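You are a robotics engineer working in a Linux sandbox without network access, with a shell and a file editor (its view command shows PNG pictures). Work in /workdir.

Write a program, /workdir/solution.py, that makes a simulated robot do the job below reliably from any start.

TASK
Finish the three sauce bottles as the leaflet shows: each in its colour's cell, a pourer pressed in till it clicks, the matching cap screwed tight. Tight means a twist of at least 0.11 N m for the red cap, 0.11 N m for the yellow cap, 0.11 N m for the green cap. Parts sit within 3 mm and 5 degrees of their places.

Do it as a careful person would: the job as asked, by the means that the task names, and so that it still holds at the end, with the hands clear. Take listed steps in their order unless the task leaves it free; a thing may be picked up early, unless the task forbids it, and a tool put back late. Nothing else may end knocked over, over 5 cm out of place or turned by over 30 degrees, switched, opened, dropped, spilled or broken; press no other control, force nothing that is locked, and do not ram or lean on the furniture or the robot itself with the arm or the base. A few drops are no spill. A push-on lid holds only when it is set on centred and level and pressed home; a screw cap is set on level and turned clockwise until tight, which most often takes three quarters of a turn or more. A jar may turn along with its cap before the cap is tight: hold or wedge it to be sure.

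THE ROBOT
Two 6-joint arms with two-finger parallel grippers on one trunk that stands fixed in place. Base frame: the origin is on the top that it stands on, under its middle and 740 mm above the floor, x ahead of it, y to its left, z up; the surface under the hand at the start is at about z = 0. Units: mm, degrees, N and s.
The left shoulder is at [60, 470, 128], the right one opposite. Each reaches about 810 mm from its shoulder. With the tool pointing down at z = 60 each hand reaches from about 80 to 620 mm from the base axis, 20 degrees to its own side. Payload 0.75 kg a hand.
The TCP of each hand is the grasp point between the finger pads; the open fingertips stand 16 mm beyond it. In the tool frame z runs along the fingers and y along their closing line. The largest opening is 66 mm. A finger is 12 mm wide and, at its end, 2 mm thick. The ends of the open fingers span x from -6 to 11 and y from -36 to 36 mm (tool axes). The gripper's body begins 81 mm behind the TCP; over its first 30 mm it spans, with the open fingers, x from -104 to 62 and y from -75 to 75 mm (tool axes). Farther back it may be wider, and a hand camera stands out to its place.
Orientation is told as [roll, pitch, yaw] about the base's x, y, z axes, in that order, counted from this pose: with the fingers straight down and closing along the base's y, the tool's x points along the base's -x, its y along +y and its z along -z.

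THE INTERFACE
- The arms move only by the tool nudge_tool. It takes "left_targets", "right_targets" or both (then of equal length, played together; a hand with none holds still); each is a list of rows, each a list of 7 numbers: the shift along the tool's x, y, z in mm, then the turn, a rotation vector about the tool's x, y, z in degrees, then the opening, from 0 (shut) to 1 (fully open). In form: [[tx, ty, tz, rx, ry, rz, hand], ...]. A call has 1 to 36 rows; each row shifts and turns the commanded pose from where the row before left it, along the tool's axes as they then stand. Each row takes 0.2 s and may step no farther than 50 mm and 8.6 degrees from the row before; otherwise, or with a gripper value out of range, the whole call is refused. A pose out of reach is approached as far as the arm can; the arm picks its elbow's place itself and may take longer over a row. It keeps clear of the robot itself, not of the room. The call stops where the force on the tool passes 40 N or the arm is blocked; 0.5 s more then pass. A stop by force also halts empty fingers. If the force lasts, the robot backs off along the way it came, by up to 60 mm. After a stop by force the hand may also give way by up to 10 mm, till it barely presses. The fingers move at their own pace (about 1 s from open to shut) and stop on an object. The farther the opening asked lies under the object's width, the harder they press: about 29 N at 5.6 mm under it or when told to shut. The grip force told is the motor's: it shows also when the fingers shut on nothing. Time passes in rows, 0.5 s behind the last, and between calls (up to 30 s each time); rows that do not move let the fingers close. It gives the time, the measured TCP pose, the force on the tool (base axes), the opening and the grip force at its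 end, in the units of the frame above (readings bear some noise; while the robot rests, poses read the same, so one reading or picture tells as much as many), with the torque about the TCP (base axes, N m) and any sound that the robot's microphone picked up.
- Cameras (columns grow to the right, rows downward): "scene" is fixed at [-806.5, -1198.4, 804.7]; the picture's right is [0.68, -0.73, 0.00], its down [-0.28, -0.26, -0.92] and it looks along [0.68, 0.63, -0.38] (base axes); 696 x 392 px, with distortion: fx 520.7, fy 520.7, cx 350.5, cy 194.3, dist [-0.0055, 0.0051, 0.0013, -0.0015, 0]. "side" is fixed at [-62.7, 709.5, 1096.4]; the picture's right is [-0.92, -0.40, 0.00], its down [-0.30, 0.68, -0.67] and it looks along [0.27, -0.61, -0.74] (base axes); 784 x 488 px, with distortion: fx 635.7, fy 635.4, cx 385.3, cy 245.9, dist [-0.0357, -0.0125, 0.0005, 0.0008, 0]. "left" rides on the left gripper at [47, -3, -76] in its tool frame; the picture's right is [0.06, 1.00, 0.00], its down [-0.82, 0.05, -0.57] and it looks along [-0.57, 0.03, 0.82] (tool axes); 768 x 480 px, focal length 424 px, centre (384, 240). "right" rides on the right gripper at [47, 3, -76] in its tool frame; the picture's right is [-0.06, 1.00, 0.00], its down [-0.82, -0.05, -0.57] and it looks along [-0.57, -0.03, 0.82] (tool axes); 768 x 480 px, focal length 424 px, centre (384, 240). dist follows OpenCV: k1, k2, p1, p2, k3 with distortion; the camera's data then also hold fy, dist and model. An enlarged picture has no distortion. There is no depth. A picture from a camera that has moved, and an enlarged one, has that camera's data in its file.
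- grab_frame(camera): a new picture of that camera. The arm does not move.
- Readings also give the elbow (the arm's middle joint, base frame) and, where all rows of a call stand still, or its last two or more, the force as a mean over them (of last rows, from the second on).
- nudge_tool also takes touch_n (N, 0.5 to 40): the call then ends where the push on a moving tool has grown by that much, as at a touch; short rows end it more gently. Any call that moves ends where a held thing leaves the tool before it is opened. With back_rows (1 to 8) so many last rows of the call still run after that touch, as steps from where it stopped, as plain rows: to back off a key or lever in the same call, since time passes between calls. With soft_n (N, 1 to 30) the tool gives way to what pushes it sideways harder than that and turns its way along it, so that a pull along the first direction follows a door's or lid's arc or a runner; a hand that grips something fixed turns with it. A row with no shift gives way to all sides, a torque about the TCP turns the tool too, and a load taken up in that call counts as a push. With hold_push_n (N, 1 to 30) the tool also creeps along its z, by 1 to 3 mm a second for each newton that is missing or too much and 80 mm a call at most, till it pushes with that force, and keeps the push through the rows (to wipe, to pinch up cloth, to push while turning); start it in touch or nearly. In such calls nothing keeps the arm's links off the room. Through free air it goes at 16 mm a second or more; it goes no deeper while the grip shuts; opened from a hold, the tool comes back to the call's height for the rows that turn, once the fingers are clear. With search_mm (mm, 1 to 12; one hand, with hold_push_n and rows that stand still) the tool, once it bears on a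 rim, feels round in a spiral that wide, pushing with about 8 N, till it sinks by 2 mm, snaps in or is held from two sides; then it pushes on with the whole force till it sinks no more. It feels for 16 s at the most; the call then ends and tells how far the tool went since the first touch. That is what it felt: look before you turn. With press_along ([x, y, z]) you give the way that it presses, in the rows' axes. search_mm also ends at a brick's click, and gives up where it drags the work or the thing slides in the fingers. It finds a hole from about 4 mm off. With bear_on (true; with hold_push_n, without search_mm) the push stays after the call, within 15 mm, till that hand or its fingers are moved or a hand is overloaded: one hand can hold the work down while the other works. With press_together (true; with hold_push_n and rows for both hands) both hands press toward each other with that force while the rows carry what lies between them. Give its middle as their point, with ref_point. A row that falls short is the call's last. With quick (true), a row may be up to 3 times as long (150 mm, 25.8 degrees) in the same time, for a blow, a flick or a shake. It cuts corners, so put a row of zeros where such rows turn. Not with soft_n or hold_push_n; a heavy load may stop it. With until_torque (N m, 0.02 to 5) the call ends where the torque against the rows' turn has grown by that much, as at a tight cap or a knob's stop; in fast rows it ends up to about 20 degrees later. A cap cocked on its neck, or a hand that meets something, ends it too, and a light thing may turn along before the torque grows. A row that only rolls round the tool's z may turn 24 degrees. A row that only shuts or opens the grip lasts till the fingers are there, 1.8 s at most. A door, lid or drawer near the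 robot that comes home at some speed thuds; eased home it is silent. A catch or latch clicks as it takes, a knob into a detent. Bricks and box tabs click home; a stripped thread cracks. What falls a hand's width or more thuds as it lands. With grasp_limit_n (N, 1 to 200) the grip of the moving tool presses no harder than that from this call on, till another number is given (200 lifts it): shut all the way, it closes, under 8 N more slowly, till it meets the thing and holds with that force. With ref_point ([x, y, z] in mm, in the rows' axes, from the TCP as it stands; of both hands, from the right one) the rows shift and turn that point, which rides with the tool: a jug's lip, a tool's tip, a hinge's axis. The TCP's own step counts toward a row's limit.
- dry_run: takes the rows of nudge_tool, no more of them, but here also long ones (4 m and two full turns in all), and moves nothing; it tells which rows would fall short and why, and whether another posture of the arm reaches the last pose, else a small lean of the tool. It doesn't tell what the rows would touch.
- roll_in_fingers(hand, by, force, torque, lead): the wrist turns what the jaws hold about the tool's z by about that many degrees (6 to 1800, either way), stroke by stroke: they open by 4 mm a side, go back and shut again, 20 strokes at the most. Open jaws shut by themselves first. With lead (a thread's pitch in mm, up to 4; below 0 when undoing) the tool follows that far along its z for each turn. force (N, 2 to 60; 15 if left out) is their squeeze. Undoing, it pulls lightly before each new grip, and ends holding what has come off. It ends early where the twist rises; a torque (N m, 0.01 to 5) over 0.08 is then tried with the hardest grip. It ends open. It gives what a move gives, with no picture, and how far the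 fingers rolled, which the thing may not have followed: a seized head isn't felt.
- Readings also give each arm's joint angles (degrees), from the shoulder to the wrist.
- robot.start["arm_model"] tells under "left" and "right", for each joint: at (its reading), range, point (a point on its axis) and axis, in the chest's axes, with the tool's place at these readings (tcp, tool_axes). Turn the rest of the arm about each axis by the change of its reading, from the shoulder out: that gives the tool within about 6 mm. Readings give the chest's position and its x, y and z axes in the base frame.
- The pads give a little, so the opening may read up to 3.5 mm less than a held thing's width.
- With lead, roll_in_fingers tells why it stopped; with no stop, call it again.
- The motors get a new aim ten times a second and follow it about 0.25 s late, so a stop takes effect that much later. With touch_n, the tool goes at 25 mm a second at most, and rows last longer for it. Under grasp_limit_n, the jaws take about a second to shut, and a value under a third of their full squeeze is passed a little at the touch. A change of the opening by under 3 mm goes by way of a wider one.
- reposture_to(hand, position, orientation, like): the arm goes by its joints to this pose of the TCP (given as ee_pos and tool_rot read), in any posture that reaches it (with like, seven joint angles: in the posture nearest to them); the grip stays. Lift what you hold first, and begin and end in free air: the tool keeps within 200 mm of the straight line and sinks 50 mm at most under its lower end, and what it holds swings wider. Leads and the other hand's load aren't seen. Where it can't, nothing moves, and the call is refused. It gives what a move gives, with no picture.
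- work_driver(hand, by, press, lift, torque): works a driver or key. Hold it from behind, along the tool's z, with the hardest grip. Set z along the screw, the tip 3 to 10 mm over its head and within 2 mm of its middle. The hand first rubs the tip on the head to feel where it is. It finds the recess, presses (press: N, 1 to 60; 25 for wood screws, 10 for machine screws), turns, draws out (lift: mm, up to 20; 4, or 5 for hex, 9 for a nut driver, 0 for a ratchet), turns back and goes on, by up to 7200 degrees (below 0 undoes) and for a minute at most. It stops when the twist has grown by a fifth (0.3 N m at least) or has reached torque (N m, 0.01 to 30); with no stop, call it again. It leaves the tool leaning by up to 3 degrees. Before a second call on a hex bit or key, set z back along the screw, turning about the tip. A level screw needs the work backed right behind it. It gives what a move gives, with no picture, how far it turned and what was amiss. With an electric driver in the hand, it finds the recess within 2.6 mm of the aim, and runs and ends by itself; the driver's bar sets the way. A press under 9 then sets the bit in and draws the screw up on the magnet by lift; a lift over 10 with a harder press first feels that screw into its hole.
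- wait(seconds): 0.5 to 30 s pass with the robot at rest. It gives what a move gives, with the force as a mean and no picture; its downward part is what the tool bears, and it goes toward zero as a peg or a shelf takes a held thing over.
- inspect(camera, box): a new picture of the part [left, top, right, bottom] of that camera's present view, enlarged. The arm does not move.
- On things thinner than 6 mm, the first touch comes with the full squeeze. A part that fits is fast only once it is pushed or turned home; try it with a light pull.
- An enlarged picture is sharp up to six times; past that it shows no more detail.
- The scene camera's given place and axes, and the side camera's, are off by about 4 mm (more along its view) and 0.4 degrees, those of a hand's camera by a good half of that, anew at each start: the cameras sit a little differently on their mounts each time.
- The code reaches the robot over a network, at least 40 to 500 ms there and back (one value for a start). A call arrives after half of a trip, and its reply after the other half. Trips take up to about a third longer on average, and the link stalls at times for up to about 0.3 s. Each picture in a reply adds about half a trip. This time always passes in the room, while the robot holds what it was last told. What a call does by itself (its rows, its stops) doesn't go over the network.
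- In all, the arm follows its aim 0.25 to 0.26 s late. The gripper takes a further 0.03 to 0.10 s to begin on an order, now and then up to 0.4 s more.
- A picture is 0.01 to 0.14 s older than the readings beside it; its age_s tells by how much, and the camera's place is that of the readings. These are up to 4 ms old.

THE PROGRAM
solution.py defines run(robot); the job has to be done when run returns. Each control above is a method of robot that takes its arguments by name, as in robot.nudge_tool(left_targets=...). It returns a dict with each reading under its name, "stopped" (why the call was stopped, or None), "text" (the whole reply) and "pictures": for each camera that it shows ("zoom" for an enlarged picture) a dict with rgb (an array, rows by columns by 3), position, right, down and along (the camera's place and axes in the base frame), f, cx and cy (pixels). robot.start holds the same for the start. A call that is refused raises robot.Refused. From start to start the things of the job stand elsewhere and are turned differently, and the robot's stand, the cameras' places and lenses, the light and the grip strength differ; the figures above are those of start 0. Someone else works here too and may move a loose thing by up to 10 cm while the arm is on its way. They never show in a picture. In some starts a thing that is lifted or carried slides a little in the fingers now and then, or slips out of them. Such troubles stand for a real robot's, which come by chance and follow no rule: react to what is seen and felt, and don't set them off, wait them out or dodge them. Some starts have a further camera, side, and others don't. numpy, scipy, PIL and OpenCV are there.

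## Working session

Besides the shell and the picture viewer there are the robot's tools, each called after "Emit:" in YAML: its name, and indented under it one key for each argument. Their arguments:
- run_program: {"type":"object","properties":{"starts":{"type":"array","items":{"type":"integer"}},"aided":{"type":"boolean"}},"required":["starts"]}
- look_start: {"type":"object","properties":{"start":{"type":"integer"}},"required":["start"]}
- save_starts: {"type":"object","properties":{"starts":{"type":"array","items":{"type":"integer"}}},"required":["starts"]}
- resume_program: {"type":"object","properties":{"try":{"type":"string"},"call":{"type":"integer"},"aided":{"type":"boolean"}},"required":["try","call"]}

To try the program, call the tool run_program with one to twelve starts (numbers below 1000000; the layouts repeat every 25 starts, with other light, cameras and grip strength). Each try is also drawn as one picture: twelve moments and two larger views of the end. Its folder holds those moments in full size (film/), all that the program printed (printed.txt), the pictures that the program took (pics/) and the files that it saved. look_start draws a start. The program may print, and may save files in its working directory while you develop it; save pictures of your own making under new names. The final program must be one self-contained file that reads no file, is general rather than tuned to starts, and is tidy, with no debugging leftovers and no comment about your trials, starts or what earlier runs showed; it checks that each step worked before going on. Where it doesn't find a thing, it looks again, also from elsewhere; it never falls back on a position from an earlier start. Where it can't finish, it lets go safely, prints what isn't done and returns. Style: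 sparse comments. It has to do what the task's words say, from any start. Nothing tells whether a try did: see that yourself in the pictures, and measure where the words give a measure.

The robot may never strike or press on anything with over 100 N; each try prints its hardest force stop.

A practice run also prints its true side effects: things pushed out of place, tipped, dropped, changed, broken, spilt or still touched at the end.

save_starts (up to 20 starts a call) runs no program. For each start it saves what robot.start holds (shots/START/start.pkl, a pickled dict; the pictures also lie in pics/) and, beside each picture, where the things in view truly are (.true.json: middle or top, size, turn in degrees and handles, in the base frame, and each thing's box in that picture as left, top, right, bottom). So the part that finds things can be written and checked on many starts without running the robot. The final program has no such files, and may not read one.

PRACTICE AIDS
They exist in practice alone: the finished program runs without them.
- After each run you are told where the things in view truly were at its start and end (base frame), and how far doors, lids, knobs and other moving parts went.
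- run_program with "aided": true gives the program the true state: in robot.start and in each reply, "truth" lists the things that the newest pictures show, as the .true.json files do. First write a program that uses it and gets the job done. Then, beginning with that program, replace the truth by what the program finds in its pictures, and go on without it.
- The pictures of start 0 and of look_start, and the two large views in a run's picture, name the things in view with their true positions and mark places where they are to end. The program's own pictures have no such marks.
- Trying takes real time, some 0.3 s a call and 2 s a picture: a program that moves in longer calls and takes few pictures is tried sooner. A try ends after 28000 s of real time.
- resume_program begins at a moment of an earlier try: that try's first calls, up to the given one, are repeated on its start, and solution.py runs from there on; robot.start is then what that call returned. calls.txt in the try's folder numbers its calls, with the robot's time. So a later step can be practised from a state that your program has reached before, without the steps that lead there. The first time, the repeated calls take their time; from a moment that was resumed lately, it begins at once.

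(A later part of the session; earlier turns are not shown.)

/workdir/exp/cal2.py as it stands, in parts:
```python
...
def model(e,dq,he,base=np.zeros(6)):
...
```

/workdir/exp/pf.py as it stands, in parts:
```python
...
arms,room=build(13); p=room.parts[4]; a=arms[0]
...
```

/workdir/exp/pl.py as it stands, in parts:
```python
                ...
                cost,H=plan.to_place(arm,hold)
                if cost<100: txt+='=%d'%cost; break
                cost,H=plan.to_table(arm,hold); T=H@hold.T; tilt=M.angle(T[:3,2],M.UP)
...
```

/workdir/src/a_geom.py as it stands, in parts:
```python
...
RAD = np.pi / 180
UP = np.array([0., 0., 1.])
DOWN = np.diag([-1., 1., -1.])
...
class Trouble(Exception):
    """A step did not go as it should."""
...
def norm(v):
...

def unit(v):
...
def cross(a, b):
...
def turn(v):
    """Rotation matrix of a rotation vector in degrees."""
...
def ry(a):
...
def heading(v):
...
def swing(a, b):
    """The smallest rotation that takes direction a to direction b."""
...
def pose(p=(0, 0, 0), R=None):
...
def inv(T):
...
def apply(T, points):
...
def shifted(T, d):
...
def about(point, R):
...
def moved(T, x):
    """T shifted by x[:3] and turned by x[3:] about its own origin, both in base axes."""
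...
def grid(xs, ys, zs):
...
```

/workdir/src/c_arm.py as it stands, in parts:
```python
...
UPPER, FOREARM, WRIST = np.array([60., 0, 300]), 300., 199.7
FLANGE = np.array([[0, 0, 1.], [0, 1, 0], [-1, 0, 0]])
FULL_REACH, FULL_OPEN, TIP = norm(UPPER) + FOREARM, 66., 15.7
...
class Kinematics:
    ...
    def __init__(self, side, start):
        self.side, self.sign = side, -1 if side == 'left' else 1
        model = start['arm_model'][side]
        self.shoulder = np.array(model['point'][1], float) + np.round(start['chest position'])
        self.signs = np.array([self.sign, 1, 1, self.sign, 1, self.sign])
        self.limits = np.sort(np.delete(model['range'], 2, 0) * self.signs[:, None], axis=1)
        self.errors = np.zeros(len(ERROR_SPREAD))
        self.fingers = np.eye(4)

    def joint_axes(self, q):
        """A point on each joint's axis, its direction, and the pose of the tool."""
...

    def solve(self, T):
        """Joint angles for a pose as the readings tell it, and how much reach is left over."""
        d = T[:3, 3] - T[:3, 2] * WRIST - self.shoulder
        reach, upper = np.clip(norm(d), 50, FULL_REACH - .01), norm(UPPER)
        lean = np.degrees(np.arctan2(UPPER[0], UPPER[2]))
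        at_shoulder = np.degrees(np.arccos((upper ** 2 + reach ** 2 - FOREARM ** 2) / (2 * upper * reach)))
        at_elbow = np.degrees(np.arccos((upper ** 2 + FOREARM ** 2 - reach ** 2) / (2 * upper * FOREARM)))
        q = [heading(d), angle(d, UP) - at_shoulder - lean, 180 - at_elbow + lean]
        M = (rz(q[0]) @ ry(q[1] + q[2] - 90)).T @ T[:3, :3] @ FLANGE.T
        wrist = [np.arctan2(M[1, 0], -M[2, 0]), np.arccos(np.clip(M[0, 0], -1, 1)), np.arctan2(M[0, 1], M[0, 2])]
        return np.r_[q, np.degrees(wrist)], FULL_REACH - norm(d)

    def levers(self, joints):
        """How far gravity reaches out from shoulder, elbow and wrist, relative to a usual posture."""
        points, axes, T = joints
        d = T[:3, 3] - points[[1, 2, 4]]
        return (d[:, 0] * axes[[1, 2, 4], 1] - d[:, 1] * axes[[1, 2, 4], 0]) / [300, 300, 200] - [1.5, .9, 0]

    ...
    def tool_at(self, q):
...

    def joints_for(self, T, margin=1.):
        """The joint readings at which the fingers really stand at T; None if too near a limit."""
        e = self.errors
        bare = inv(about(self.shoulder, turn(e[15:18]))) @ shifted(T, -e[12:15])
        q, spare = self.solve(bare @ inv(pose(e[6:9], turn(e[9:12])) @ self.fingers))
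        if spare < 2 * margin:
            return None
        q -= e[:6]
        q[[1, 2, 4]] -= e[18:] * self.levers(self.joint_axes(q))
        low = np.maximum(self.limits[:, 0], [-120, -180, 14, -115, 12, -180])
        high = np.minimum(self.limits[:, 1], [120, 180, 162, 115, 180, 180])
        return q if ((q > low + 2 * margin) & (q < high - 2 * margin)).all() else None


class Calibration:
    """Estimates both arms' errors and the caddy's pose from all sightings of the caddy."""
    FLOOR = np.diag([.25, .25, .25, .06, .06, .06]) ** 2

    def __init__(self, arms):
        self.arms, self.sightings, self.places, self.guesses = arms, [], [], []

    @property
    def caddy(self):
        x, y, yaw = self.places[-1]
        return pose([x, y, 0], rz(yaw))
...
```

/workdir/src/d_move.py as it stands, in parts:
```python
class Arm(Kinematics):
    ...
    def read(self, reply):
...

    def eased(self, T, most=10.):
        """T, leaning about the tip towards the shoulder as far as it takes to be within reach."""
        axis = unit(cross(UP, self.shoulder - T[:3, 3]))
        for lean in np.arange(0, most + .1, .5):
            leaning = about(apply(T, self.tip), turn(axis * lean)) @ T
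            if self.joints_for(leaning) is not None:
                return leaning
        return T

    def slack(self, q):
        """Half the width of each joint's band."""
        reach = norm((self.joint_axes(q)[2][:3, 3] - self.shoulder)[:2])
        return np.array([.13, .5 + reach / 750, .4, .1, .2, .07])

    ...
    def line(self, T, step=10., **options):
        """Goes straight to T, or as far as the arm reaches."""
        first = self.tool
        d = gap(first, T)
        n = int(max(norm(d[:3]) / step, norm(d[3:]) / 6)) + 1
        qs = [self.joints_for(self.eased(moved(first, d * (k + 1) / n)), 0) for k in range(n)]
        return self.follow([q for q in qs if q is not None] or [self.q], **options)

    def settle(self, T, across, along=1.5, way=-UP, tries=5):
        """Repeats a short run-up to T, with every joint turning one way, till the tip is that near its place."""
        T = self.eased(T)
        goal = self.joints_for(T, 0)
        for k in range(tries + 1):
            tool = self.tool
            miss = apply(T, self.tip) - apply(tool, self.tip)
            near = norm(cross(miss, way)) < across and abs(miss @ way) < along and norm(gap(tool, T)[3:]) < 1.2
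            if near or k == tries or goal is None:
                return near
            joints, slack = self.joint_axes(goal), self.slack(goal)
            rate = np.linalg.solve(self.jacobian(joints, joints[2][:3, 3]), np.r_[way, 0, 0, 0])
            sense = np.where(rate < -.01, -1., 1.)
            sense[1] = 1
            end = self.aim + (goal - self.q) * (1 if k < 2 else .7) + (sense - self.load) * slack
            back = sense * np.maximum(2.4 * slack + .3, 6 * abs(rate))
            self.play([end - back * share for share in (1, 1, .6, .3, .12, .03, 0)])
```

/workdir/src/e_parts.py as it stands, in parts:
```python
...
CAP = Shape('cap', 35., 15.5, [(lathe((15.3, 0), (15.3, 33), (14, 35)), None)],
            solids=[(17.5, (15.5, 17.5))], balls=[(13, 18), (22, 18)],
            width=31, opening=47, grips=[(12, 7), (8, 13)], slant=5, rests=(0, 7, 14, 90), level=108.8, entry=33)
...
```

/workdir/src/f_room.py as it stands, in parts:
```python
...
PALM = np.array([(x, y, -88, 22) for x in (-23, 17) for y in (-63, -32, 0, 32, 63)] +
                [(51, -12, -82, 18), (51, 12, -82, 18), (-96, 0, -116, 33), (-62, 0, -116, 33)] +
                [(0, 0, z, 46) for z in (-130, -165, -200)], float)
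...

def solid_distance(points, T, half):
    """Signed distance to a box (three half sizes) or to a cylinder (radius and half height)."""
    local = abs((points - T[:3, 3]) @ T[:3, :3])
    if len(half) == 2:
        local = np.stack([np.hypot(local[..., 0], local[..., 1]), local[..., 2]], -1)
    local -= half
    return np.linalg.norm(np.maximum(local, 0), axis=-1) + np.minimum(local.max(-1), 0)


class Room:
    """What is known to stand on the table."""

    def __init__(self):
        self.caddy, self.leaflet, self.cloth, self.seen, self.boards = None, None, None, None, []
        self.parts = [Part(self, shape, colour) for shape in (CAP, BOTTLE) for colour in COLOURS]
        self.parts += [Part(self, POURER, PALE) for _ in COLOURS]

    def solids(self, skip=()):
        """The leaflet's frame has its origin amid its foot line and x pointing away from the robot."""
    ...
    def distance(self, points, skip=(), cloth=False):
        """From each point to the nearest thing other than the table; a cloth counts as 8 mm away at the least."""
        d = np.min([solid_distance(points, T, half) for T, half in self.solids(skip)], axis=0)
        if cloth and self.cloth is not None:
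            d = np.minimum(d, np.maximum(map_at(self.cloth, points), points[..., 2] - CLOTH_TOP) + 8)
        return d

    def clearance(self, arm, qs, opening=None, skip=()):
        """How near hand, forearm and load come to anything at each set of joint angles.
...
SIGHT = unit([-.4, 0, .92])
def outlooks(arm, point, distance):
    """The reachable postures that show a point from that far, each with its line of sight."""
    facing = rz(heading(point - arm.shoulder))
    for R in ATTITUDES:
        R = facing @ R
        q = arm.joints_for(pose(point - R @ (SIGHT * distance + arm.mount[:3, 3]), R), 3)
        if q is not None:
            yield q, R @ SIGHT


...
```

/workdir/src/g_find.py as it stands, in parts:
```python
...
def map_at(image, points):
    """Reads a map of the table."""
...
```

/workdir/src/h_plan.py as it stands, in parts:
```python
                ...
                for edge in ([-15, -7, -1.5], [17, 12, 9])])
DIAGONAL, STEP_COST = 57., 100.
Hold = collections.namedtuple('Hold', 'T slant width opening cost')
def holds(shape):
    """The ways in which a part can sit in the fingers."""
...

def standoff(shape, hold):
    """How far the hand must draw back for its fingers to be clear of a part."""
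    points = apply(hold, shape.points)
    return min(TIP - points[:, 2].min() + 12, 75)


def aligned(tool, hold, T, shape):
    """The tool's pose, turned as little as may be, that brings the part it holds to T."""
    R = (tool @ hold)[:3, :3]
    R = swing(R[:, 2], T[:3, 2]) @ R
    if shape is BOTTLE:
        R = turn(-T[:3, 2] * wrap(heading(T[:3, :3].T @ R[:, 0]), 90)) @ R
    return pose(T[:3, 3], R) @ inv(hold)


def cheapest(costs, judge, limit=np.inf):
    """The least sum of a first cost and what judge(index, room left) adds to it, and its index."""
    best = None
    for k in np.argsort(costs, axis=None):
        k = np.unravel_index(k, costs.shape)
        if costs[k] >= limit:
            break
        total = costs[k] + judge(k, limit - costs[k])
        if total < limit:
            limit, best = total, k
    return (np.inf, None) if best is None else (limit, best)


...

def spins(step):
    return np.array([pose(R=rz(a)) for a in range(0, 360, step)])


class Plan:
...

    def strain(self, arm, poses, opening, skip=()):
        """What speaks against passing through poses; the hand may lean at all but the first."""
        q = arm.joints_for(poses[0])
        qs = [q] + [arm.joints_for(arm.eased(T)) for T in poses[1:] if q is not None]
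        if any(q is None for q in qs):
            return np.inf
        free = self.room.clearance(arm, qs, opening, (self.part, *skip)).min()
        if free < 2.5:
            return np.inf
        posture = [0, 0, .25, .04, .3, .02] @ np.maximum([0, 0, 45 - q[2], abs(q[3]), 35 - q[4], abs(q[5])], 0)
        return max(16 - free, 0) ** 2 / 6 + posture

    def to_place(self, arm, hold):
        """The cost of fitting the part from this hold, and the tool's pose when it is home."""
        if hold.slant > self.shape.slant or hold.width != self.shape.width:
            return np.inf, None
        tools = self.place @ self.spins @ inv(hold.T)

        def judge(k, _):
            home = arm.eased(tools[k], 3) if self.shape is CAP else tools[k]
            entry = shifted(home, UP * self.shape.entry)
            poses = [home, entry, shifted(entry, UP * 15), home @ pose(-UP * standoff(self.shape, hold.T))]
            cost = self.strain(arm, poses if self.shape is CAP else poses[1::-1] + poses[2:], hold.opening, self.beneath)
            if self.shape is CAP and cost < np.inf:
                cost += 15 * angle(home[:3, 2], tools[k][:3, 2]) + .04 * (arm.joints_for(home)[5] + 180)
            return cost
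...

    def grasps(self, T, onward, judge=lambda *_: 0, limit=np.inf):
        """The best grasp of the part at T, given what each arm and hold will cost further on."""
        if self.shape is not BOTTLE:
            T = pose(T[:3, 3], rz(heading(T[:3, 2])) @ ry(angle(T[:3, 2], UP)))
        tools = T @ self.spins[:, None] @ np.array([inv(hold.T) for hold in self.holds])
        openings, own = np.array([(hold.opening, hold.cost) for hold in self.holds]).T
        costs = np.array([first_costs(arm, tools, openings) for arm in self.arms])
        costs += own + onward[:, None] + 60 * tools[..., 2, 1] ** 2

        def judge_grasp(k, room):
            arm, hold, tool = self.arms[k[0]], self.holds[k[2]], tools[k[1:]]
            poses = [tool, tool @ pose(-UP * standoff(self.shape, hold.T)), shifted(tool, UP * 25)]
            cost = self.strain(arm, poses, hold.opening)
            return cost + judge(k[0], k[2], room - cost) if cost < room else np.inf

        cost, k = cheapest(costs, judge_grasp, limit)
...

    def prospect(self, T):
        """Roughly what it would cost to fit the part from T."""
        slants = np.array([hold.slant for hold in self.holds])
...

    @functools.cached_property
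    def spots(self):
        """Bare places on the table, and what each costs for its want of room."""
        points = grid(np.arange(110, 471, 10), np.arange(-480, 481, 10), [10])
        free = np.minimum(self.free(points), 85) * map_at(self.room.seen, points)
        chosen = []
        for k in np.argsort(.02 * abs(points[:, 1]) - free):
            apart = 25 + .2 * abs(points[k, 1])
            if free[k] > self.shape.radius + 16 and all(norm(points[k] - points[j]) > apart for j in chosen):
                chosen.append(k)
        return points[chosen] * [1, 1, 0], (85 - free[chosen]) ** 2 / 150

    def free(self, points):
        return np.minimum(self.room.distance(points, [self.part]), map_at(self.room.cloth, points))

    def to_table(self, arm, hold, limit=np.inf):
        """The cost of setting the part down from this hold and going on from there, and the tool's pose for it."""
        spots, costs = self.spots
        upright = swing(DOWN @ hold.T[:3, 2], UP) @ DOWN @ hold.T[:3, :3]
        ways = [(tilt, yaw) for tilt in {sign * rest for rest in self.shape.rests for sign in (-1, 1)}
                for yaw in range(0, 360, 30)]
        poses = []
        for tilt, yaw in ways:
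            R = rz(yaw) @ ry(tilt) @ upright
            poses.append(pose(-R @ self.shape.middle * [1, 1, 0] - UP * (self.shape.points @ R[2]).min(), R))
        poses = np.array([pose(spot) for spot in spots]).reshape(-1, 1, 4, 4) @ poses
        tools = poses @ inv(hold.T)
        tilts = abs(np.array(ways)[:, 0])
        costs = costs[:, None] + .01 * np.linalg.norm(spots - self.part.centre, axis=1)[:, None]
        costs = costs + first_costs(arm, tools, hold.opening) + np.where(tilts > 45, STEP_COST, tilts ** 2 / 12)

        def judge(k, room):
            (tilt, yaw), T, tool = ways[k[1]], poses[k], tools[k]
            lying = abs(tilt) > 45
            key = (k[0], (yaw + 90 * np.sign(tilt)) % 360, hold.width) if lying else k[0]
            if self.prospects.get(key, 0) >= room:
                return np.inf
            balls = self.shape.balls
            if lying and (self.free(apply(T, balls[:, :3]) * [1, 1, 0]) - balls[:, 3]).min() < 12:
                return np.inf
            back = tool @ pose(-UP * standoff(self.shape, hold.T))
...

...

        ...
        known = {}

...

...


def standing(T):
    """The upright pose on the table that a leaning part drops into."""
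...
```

```bash
cd /workdir && python3 - <<'E'
def sub(f,a,b,n=1):
    s=open(f).read(); assert s.count(a)>=1,(f,a); open(f,'w').write(s.replace(a,b) if n==0 else s.replace(a,b,n))
def between(f,a,b,new):
    s=open(f).read(); i=s.index(a); j=s.index(b,i); open(f,'w').write(s[:i]+new+s[j:])
between('src/c_arm.py','    def solve(self, T):','    def levers(self','''    def solve(self, T):
        """Joint angles for poses as the readings tell them, and how much reach is left over."""
        d = T[..., :3, 3] - T[..., :3, 2] * WRIST - self.shoulder
        reach, upper, lean = np.linalg.norm(d, axis=-1), norm(UPPER), np.arctan2(UPPER[0], UPPER[2])
        span = np.clip(reach, 50, FULL_REACH - .01)
        waist = np.arctan2(d[..., 1], d[..., 0])
        shoulder = (np.arccos(d[..., 2] / reach) - lean
                    - np.arccos((upper ** 2 + span ** 2 - FOREARM ** 2) / (2 * upper * span)))
        elbow = np.pi + lean - np.arccos((upper ** 2 + FOREARM ** 2 - span ** 2) / (2 * upper * FOREARM))
        c, s, cp, sp = np.cos(waist), np.sin(waist), np.sin(shoulder + elbow), -np.cos(shoulder + elbow)
        fore = np.stack([c * cp, s * cp, -sp, -s, c, 0 * c, c * sp, s * sp, cp], -1).reshape(*c.shape, 3, 3)
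        M = fore @ T[..., :3, :3] @ FLANGE.T
        wrist = (np.arctan2(M[..., 1, 0], -M[..., 2, 0]), np.arccos(np.clip(M[..., 0, 0], -1, 1)),
                 np.arctan2(M[..., 0, 1], M[..., 0, 2]))
        return np.stack([waist, shoulder, elbow, *wrist], -1) / RAD, FULL_REACH - reach

''')
between('src/c_arm.py','    def joints_for(self','\n\nclass Calibration','''    def rough_joints(self, T):
        """Like solve, for true poses of the fingers; the sag is left out."""
        e = self.errors
        base = shifted(about(self.shoulder, turn(e[15:18])), e[12:15])
        q, spare = self.solve(inv(base) @ T @ inv(pose(e[6:9], turn(e[9:12])) @ self.fingers))
        return q - e[:6], spare

    def leeway(self, q):
        """How far the joints are from their limits."""
        return np.minimum(q - self.limits[:, 0], self.limits[:, 1] - q).min(-1)

    def joints_for(self, T, margin=2.):
        """The joint readings at which the fingers really stand at T; None if too near a limit."""
        q, spare = self.rough_joints(T)
        if spare < margin:
            return None
        q[[1, 2, 4]] -= self.errors[18:] * self.levers(self.joint_axes(q))
        return q if self.leeway(q) > margin else None
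''')
sub('src/c_arm.py','''        self.limits = np.sort(np.delete(model['range'], 2, 0) * self.signs[:, None], axis=1)
''','''        limits = np.sort(np.delete(model['range'], 2, 0) * self.signs[:, None], axis=1)
        self.limits = np.clip(limits, np.c_[[-120, -180, 14, -115, 12, -180]], np.c_[[120, 180, 162, 115, 180, 180]])
''')
between('src/d_move.py','    def eased(self','    def slack(self','''    def reach(self, T, most=10., margin=2.):
        """Like joints_for, but the tool leans about its tip towards the shoulder where that brings T within reach."""
        q, axis = self.joints_for(T, margin), unit(cross(UP, self.shoulder - T[:3, 3]))
        if q is None and self.rough_joints(T)[1] < margin:
            leans = (about(apply(T, self.tip), turn(axis * lean)) @ T for lean in np.arange(.3, most, .3))
            q = next((q for q in (self.joints_for(T, margin) for T in leans) if q is not None), None)
        return q

''')
sub('src/d_move.py','self.joints_for(self.eased(moved(first, d * (k + 1) / n)), 0)','self.reach(moved(first, d * (k + 1) / n), margin=1)')
sub('src/d_move.py','''        T = self.eased(T)
        goal = self.joints_for(T, 0)
''','''        goal = self.reach(T, margin=1)
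        if goal is None:
            raise Trouble('out of reach')
        T = self.tool_at(goal)
''')
sub('src/d_move.py','if near or k == tries or goal is None:','if near or k == tries:')
sub('src/f_room.py','q = arm.joints_for(pose(point - R @ (SIGHT * distance + arm.mount[:3, 3]), R), 3)','q = arm.joints_for(pose(point - R @ (SIGHT * distance + arm.mount[:3, 3]), R), 6)')
between('src/f_room.py','def solid_distance','class Room','''def solid_distance(points, solids):
    """Signed distance to the nearest of boxes (pose, three half sizes) and cylinders (pose, radius, half height)."""
    frames = np.array([T for T, _ in solids])
    halves = np.array([half if len(half) == 3 else (half[0], np.inf, half[1]) for _, half in solids])
    axes = frames[:, :3, :3].transpose(2, 0, 1)
    x, y, z = abs(axes @ points.reshape(-1, 3).T - (axes * frames[:, :3, 3]).sum(2, keepdims=True))
    x = np.where(np.isinf(halves[:, 1:2]), np.sqrt(x * x + y * y), x)
    x, y, z = x - halves[:, :1], y - halves[:, 1:2], z - halves[:, 2:]
    outside = np.sqrt(np.maximum(x, 0) ** 2 + np.maximum(y, 0) ** 2 + np.maximum(z, 0) ** 2)
    return (outside + np.minimum(np.maximum(np.maximum(x, y), z), 0)).min(0).reshape(points.shape[:-1])


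''')
sub('src/f_room.py','d = np.min([solid_distance(points, T, half) for T, half in self.solids(skip)], axis=0)','d = solid_distance(points, self.solids(skip))')
between('src/h_plan.py','def cheapest','def spins','''def cheapest(costs, judge, limit=np.inf, patience=40):
    """The least sum of a first cost and what judge(index, room left) adds to it, and its index."""
    best, order = None, np.flatnonzero(costs < limit)
    for k in order[np.argsort(costs.flat[order])]:
        k = np.unravel_index(k, costs.shape)
        if costs[k] > limit - 1 or not patience:
            break
        total = costs[k] + judge(k, limit - costs[k])
        patience -= total < np.inf
        if total < limit:
            limit, best = total, k
    return (np.inf, None) if best is None else (limit, best)


def first_costs(arm, tools, opening, spare=3.):
    """What the postures for many tool poses cost; those out of reach or in the table are barred."""
    tilt = np.degrees(np.arccos(np.clip(-tools[..., 2, 2], -1, 1)))
    ends = (tools[..., 2, 3] + tools[..., 2, :3] @ [3.7, 0, TIP] - 5.3 * abs(tools[..., 2, 0])
            - (opening / 2 + 2) * abs(tools[..., 2, 1]))
    palm = (tools[..., 2, 3:] + tools[..., 2, :3] @ PALM[:, :3].T - PALM[:, 3]).min(-1)
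    q, left = arm.rough_joints(tools)
    cost = (tilt ** 2 / 100 + .25 * np.maximum(45 - q[..., 2], 0) + .04 * abs(q[..., 3]) + .02 * abs(q[..., 5])
            + np.maximum(15 - arm.leeway(q), 0))
    return np.where((tilt < 62) & (ends > .5) & (palm > 2.5) & (left > spare) & (arm.leeway(q) > -spare), cost, np.inf)


''')
between('src/h_plan.py','    def strain(self','    def grasps(self','''    def strain(self, arm, poses, opening, skip=()):
        """What speaks against passing through poses."""
        qs = [arm.reach(T) for T in poses]
        if any(q is None for q in qs):
            return np.inf
        free = self.room.clearance(arm, qs, opening, (self.part, *skip)).min()
        return max(16 - free, 0) ** 2 / 6 if free > 2.5 else np.inf

    def to_place(self, arm, hold):
        """The cost of fitting the part from this hold, and the tool's pose when it is home."""
        if hold.slant > self.shape.slant or hold.width != self.shape.width:
            return np.inf, None
        tools = self.place @ self.spins @ inv(hold.T)
        if self.shape is CAP:
            q, spare = arm.rough_joints(tools)
            costs = first_costs(arm, tools, hold.opening, -10) + 4 * np.maximum(3 - spare, 0) + .06 * (q[:, 5] + 180)
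        else:
            costs = first_costs(arm, pose(UP * self.shape.entry) @ tools, hold.opening) + hold.slant / 2
        ups = [0, self.shape.entry + 15]
        cost, k = cheapest(costs, lambda k, _: self.strain(
            arm, [shifted(tools[k], UP * up) for up in ups] + [drawn_back(tools[k], self.shape, hold.T)],
            hold.opening, self.beneath))
        return cost, None if k is None else tools[k]

''')
between('src/h_plan.py','def standoff','def aligned','''def drawn_back(tool, shape, hold):
    """The tool's pose, so far back that its fingers are clear of the part."""
    return tool @ pose(-UP * min(TIP - apply(hold, shape.points)[:, 2].min() + 12, 75))


''')
sub('src/h_plan.py','poses = [tool, tool @ pose(-UP * standoff(self.shape, hold.T)), shifted(tool, UP * 25)]','poses = [tool, drawn_back(tool, self.shape, hold.T), shifted(tool, UP * 25)]')
between('src/h_plan.py','    @functools.cached_property','def standing','''    @functools.cached_property
    def spots(self):
        """Bare places on the table, what each costs for its want of room, and the prospect of standing there."""
        points = grid(np.arange(110, 471, 10), np.arange(-480, 481, 10), [0])
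        free = np.minimum(self.free(points), 85) * map_at(self.room.seen, points)
        chosen = []
        for k in np.argsort(.02 * abs(points[:, 1]) - free):
            near = np.linalg.norm(points[chosen] - points[k], axis=1) < 25 + .2 * abs(points[k, 1])
            if free[k] > self.shape.radius + 16 and not near.any():
                chosen.append(k)
        prospects = [self.prospect(pose(points[k])) for k in chosen]
        return points[chosen], (85 - free[chosen]) ** 2 / 150, np.array(prospects)

    def free(self, points):
        return np.minimum(self.room.distance(points * [1, 1, 0], [self.part]), map_at(self.room.cloth, points))

    def set_downs(self, arm, hold):
        """The part's poses for all spots and ways to set it down from a hold, and their first costs."""
        spots, costs, prospects = self.spots
        upright = swing(DOWN @ hold.T[:3, 2], UP) @ DOWN @ hold.T[:3, :3]
        tilts = np.array(sorted({sign * rest for rest in self.shape.rests for sign in (-1, 1)}))
        ways = [ry(tilt) @ upright for tilt in tilts]
        ways = [pose(-R @ self.shape.middle * [1, 1, 0] - UP * (self.shape.points @ R[2]).min(), R) for R in ways]
        poses = np.reshape([pose(spot) for spot in spots], (-1, 1, 1, 4, 4)) @ spins(30)[:, None] @ ways
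        costs = costs + .01 * np.linalg.norm(spots - self.part.centre, axis=1)
        costs = costs[:, None] + np.where(abs(tilts) > 45, LYING_COST, tilts ** 2 / 12 + prospects[:, None])
        return poses, costs[:, None] + first_costs(arm, poses @ inv(hold.T), hold.opening)

    def to_table(self, arm, hold, limit=np.inf):
        """The cost of setting the part down from this hold and going on from there, and the tool's pose for it."""
        poses, costs = self.set_downs(arm, hold)

        def judge(k, room):
            T, tool, balls = poses[k], poses[k] @ inv(hold.T), self.shape.balls
            lying, key = T[2, 2] < .7, (k[0], round(heading(T[:3, 2]) / 30) % 12, hold.width)
            if lying and key not in self.prospects:
                tight = (self.free(apply(T, balls[:, :3])) - balls[:, 3]).min() < 12
                self.prospects[key] = np.inf if tight else max(self.prospect(T) - LYING_COST, 0)
            cost = self.prospects[key] if lying else 0
            if cost < room:
                cost += self.strain(arm, [tool, drawn_back(tool, self.shape, hold.T), shifted(tool, UP * 30)], hold.opening)
            return cost

        cost, k = cheapest(costs, judge, limit, 25)
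        return cost, None if k is None else poses[k] @ inv(hold.T)

    def choose(self, favourite=None):
        """The best arm, hold and tool pose to take the part with."""
        shunned = np.array([[25 * (favourite not in (None, arm))] for arm in self.arms])
        cost, *grasp = self.grasps(self.part.T, self.direct + shunned)
        if cost < STEP_COST:
            return grasp
        least = np.array([[self.set_downs(arm, hold)[1].min(initial=np.inf) for hold in self.holds] for arm in self.arms])
        known = {}

        def judge(i, j, room):
            if (i, j) not in known:
                known[i, j] = self.to_table(self.arms[i], self.holds[j], least[i, j] + room + 20)[0] - least[i, j]
            return known[i, j]

        detour, *first = self.grasps(self.part.T, STEP_COST + least + shunned, judge, cost)
        if min(cost, detour) == np.inf:
            raise Trouble('no way to take it')
        return first if detour < cost else grasp


''')
sub('src/h_plan.py','DIAGONAL, STEP_COST = 57., 100.','DIAGONAL, STEP_COST, LYING_COST = 57., 100., 140.')
E
sed -i "s/if cost<100: txt/if cost<np.inf: txt/" exp/pl.py; export OMP_NUM_THREADS=1; python3 exp/pf.py | head -8; (timeout 250 python3 exp/pl.py 0 $(seq 0 12) > v/o1.txt 2>&1 & timeout 250 python3 exp/pl.py 0 $(seq 13 24) > v/o2.txt 2>&1; wait); cat v/o1.txt v/o2.txt
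```

```text
ik 0.3292627499831724 ms
fk 0.09814815002755495 ms
cl 2.6569778000521183 ms
sol 0.2757033000307274 ms
st 4.277118850041006 ms
pr 7.6499581999996735 ms
44 62
[[  0.     0.87   0.5  522.21]
0 44s rB:l0/0=3 | yB:l0/0=1 | gB:FAIL<<<<([1.31 1.33]) | rP:r22/22=20 | yP:r90/18>(410,-450)t69/21 r52/16>(412,-450)t11/40 r7/7=8 | gP:r15/14=12 | rC:r0/0>(190,-90)t0/0 l0/0=7 | yC:r0/0>(190,-90)t0/0 l0/0=4 | gC:r0/21=4
1 32s rB:l0/0=0 | yB:l0/0=1 | gB:l0/0=1 | rP:r37/33>(419,38)t5/31 l0/0=0 | yP:l0/0=0 | gP:r22/22=17 | rC:r0/0>(180,10)t0/0 l0/0=4 | yC:r0/0>(140,-70)t0/0 l0/0=4 | gC:r45/45>(131,-68)t6/37 l0/0=4
2 11s rB:l0/0=0 | yB:l7/7=10 | gB:r7/7=4 | rP:r0/0=0 | yP:r0/0=0 | gP:r0/0=0 | rC:r0/0=4 | yC:r45/45>(341,-208)t6/37 r0/0=4 | gC:r0/0=4
3 24s rB:l0/0=0 | yB:l0/0=0 | gB:l45/45>(170,70)t0/45 r0/0=0 | rP:r15/14=16 | yP:r0/0=1 | gP:r67/41>(291,-442)t11/55 r0/0=0 | rC:r0/0>(170,-70)t0/0 l0/0=4 | yC:r0/0=4 | gC:r0/0=4
4 2s rB:l0/0=0 | yB:l0/0=1 | gB:l0/0=1 | rP:l7/7=4 | yP:l0/0=0 | gP:r0/0=0 | rC:r0/0=7 | yC:r0/0=4 | gC:r0/0=4
5 6s rB:l0/0>(130,70)t0/0 r0/0=0 | yB:l52/37>(130,70)t0/52 r0/0=1 | gB:r0/0=1 | rP:r7/7=4 | yP:r0/0=0 | gP:r0/0=0 | rC:r0/0=4 | yC:r0/0=4 | gC:r0/0=4
6 10s rB:l52/37>(470,480)t0/52 l0/0=0 | yB:l0/0=0 | gB:l0/0=0 | rP:l15/14=9 | yP:r22/22=30 | gP:l0/0=0 | rC:r0/0>(180,30)t0/0 l0/0=4 | yC:l0/0=4 | gC:l0/0=4
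7 28s rB:r60/30>(180,-180)t0/59 r0/0=0 | yB:l15/14=13 | gB:l52/37>(180,40)t0/52 r0/0=0 | rP:r0/0=0 | yP:r0/0=0 | gP:r15/14=9 | rC:r0/0=4 | yC:r0/0=4 | gC:r82/7>(380,-480)t90/7 r52/37>(381,-481)t6/45 r0/0=4
8 25s rB:l0/0=0 | yB:l0/0=1 | gB:l60/30>(190,310)t0/59 l0/0=1 | rP:r15/14=12 | yP:l0/0=0 | gP:r0/0=0 | rC:r0/0>(120,-80)t0/0 l0/0=4 | yC:r0/0=8 | gC:l0/0=4
9 30s rB:l0/0=0 | yB:l52/37>(450,400)t0/52 l0/0=0 | gB:l52/37>(370,400)t0/52 l0/0=3 | rP:r15/14=11 | yP:r0/0=0 | gP:l7/7=4 | rC:r0/0>(370,-10)t0/0 l0/0=4 | yC:r0/0=4 | gC:r15/14>(140,-200)t0/14 r0/0=4
10 37s rB:r15/14=11 | yB:l0/0=1 | gB:l0/0=0 | rP:r0/0=0 | yP:r15/14=10 | gP:l0/0=0 | rC:r0/0=4 | yC:r0/0>(170,-80)t0/0 l0/0=5 | gC:r7/7>(250,-70)t0/7 l0/0=4
13 15s rB:l0/0=0 | yB:FAIL<<<<([0.27 1.17]) | gB:l7/7=4 | rP:r15/14=10 | yP:r0/0=0 | gP:r0/0=0 | rC:r60/30>(158,-91)t6/52 l0/0=4 | yC:r0/0=4 | gC:r0/0=4
14 15s rB:r22/51=17 | yB:l112/22>(300,400)t90/22 l45/45>(300,400)t0/45 l0/0=0 | gB:l7/7=7 | rP:l0/0=0 | yP:l0/0=0 | gP:l15/14=12 | rC:r0/0>(170,-70)t0/0 l0/0=4 | yC:r0/0=6 | gC:r0/0=4
15 4s rB:FAIL<<<<([ inf 0.75]) | yB:l0/0>(170,-80)t0/0 r0/0=0 | gB:r0/0=0 | rP:r0/0=0 | yP:r0/0=0 | gP:r0/0=0 | rC:r0/0=4 | yC:r0/0=4 | gC:r0/0=4
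16 29s rB:l0/0=0 | yB:l0/0=1 | gB:l0/0=1 | rP:r0/0=0 | yP:r7/7=5 | gP:FAIL<<<<([ 0.02 19.76]) | rC:r0/0=4 | yC:r0/0=8 | gC:r0/0>(360,0)t0/0 l0/0=4
17 1s rB:r7/7=5 | yB:l15/14=31 | gB:l15/14=34 | rP:r0/0=0 | yP:r0/0=0 | gP:r0/0=3 | rC:r0/0=4 | yC:r0/0=4 | gC:r0/0=5
18 70s rB:r0/0=1 | yB:l97/7>(360,400)t90/7 l45/45>(360,400)t0/45 l0/0=0 | gB:l0/0=0 | rP:r7/7=4 | yP:l7/7=5 | gP:r0/0>(190,20)t0/0 l0/0=0 | rC:r0/0=6 | yC:r0/0>(220,-70)t0/0 l0/0=4 | gC:r0/0>(250,-70)t0/0 l0/0=4
19 28s rB:l0/0=0 | yB:r60/30>(380,40)t0/59 l0/0=1 | gB:l15/14=15 | rP:r0/0=0 | yP:r0/0=0 | gP:r0/0=0 | rC:r52/37>(113,-207)t14/38 r0/0=4 | yC:r0/0=4 | gC:r0/0=4
20 3s rB:l0/0>(170,80)t0/0 r0/0=0 | yB:l7/7=8 | gB:l0/0=0 | rP:r0/0=0 | yP:r0/0=0 | gP:r0/0=0 | rC:r0/0=4 | yC:r0/0=4 | gC:r0/0=4
21 6s rB:l0/0=0 | yB:l45/45>(170,70)t0/45 r0/0=0 | gB:l0/0>(190,70)t0/0 r0/0=0 | rP:r7/7=7 | yP:r0/0=0 | gP:r0/0=0 | rC:r0/0=7 | yC:r0/0=4 | gC:r0/0=4
22 36s rB:l0/0=0 | yB:l0/0=0 | gB:l97/7>(130,250)t90/7 l52/37>(120,80)t0/52 r0/0=0 | rP:l7/7=4 | yP:r7/7=6 | gP:r0/0=0 | rC:r0/0>(160,-100)t0/0 l0/0=4 | yC:r45/45>(472,-400)t6/37 r0/0=4 | gC:r0/0=4
23 10s rB:l0/0=0 | yB:l0/0=0 | gB:l7/7=7 | rP:l0/0=0 | yP:l7/7=5 | gP:r90/18>(450,-390)t69/21 r22/47=18 | rC:l0/0=4 | yC:r0/0=6 | gC:r0/0=4
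```

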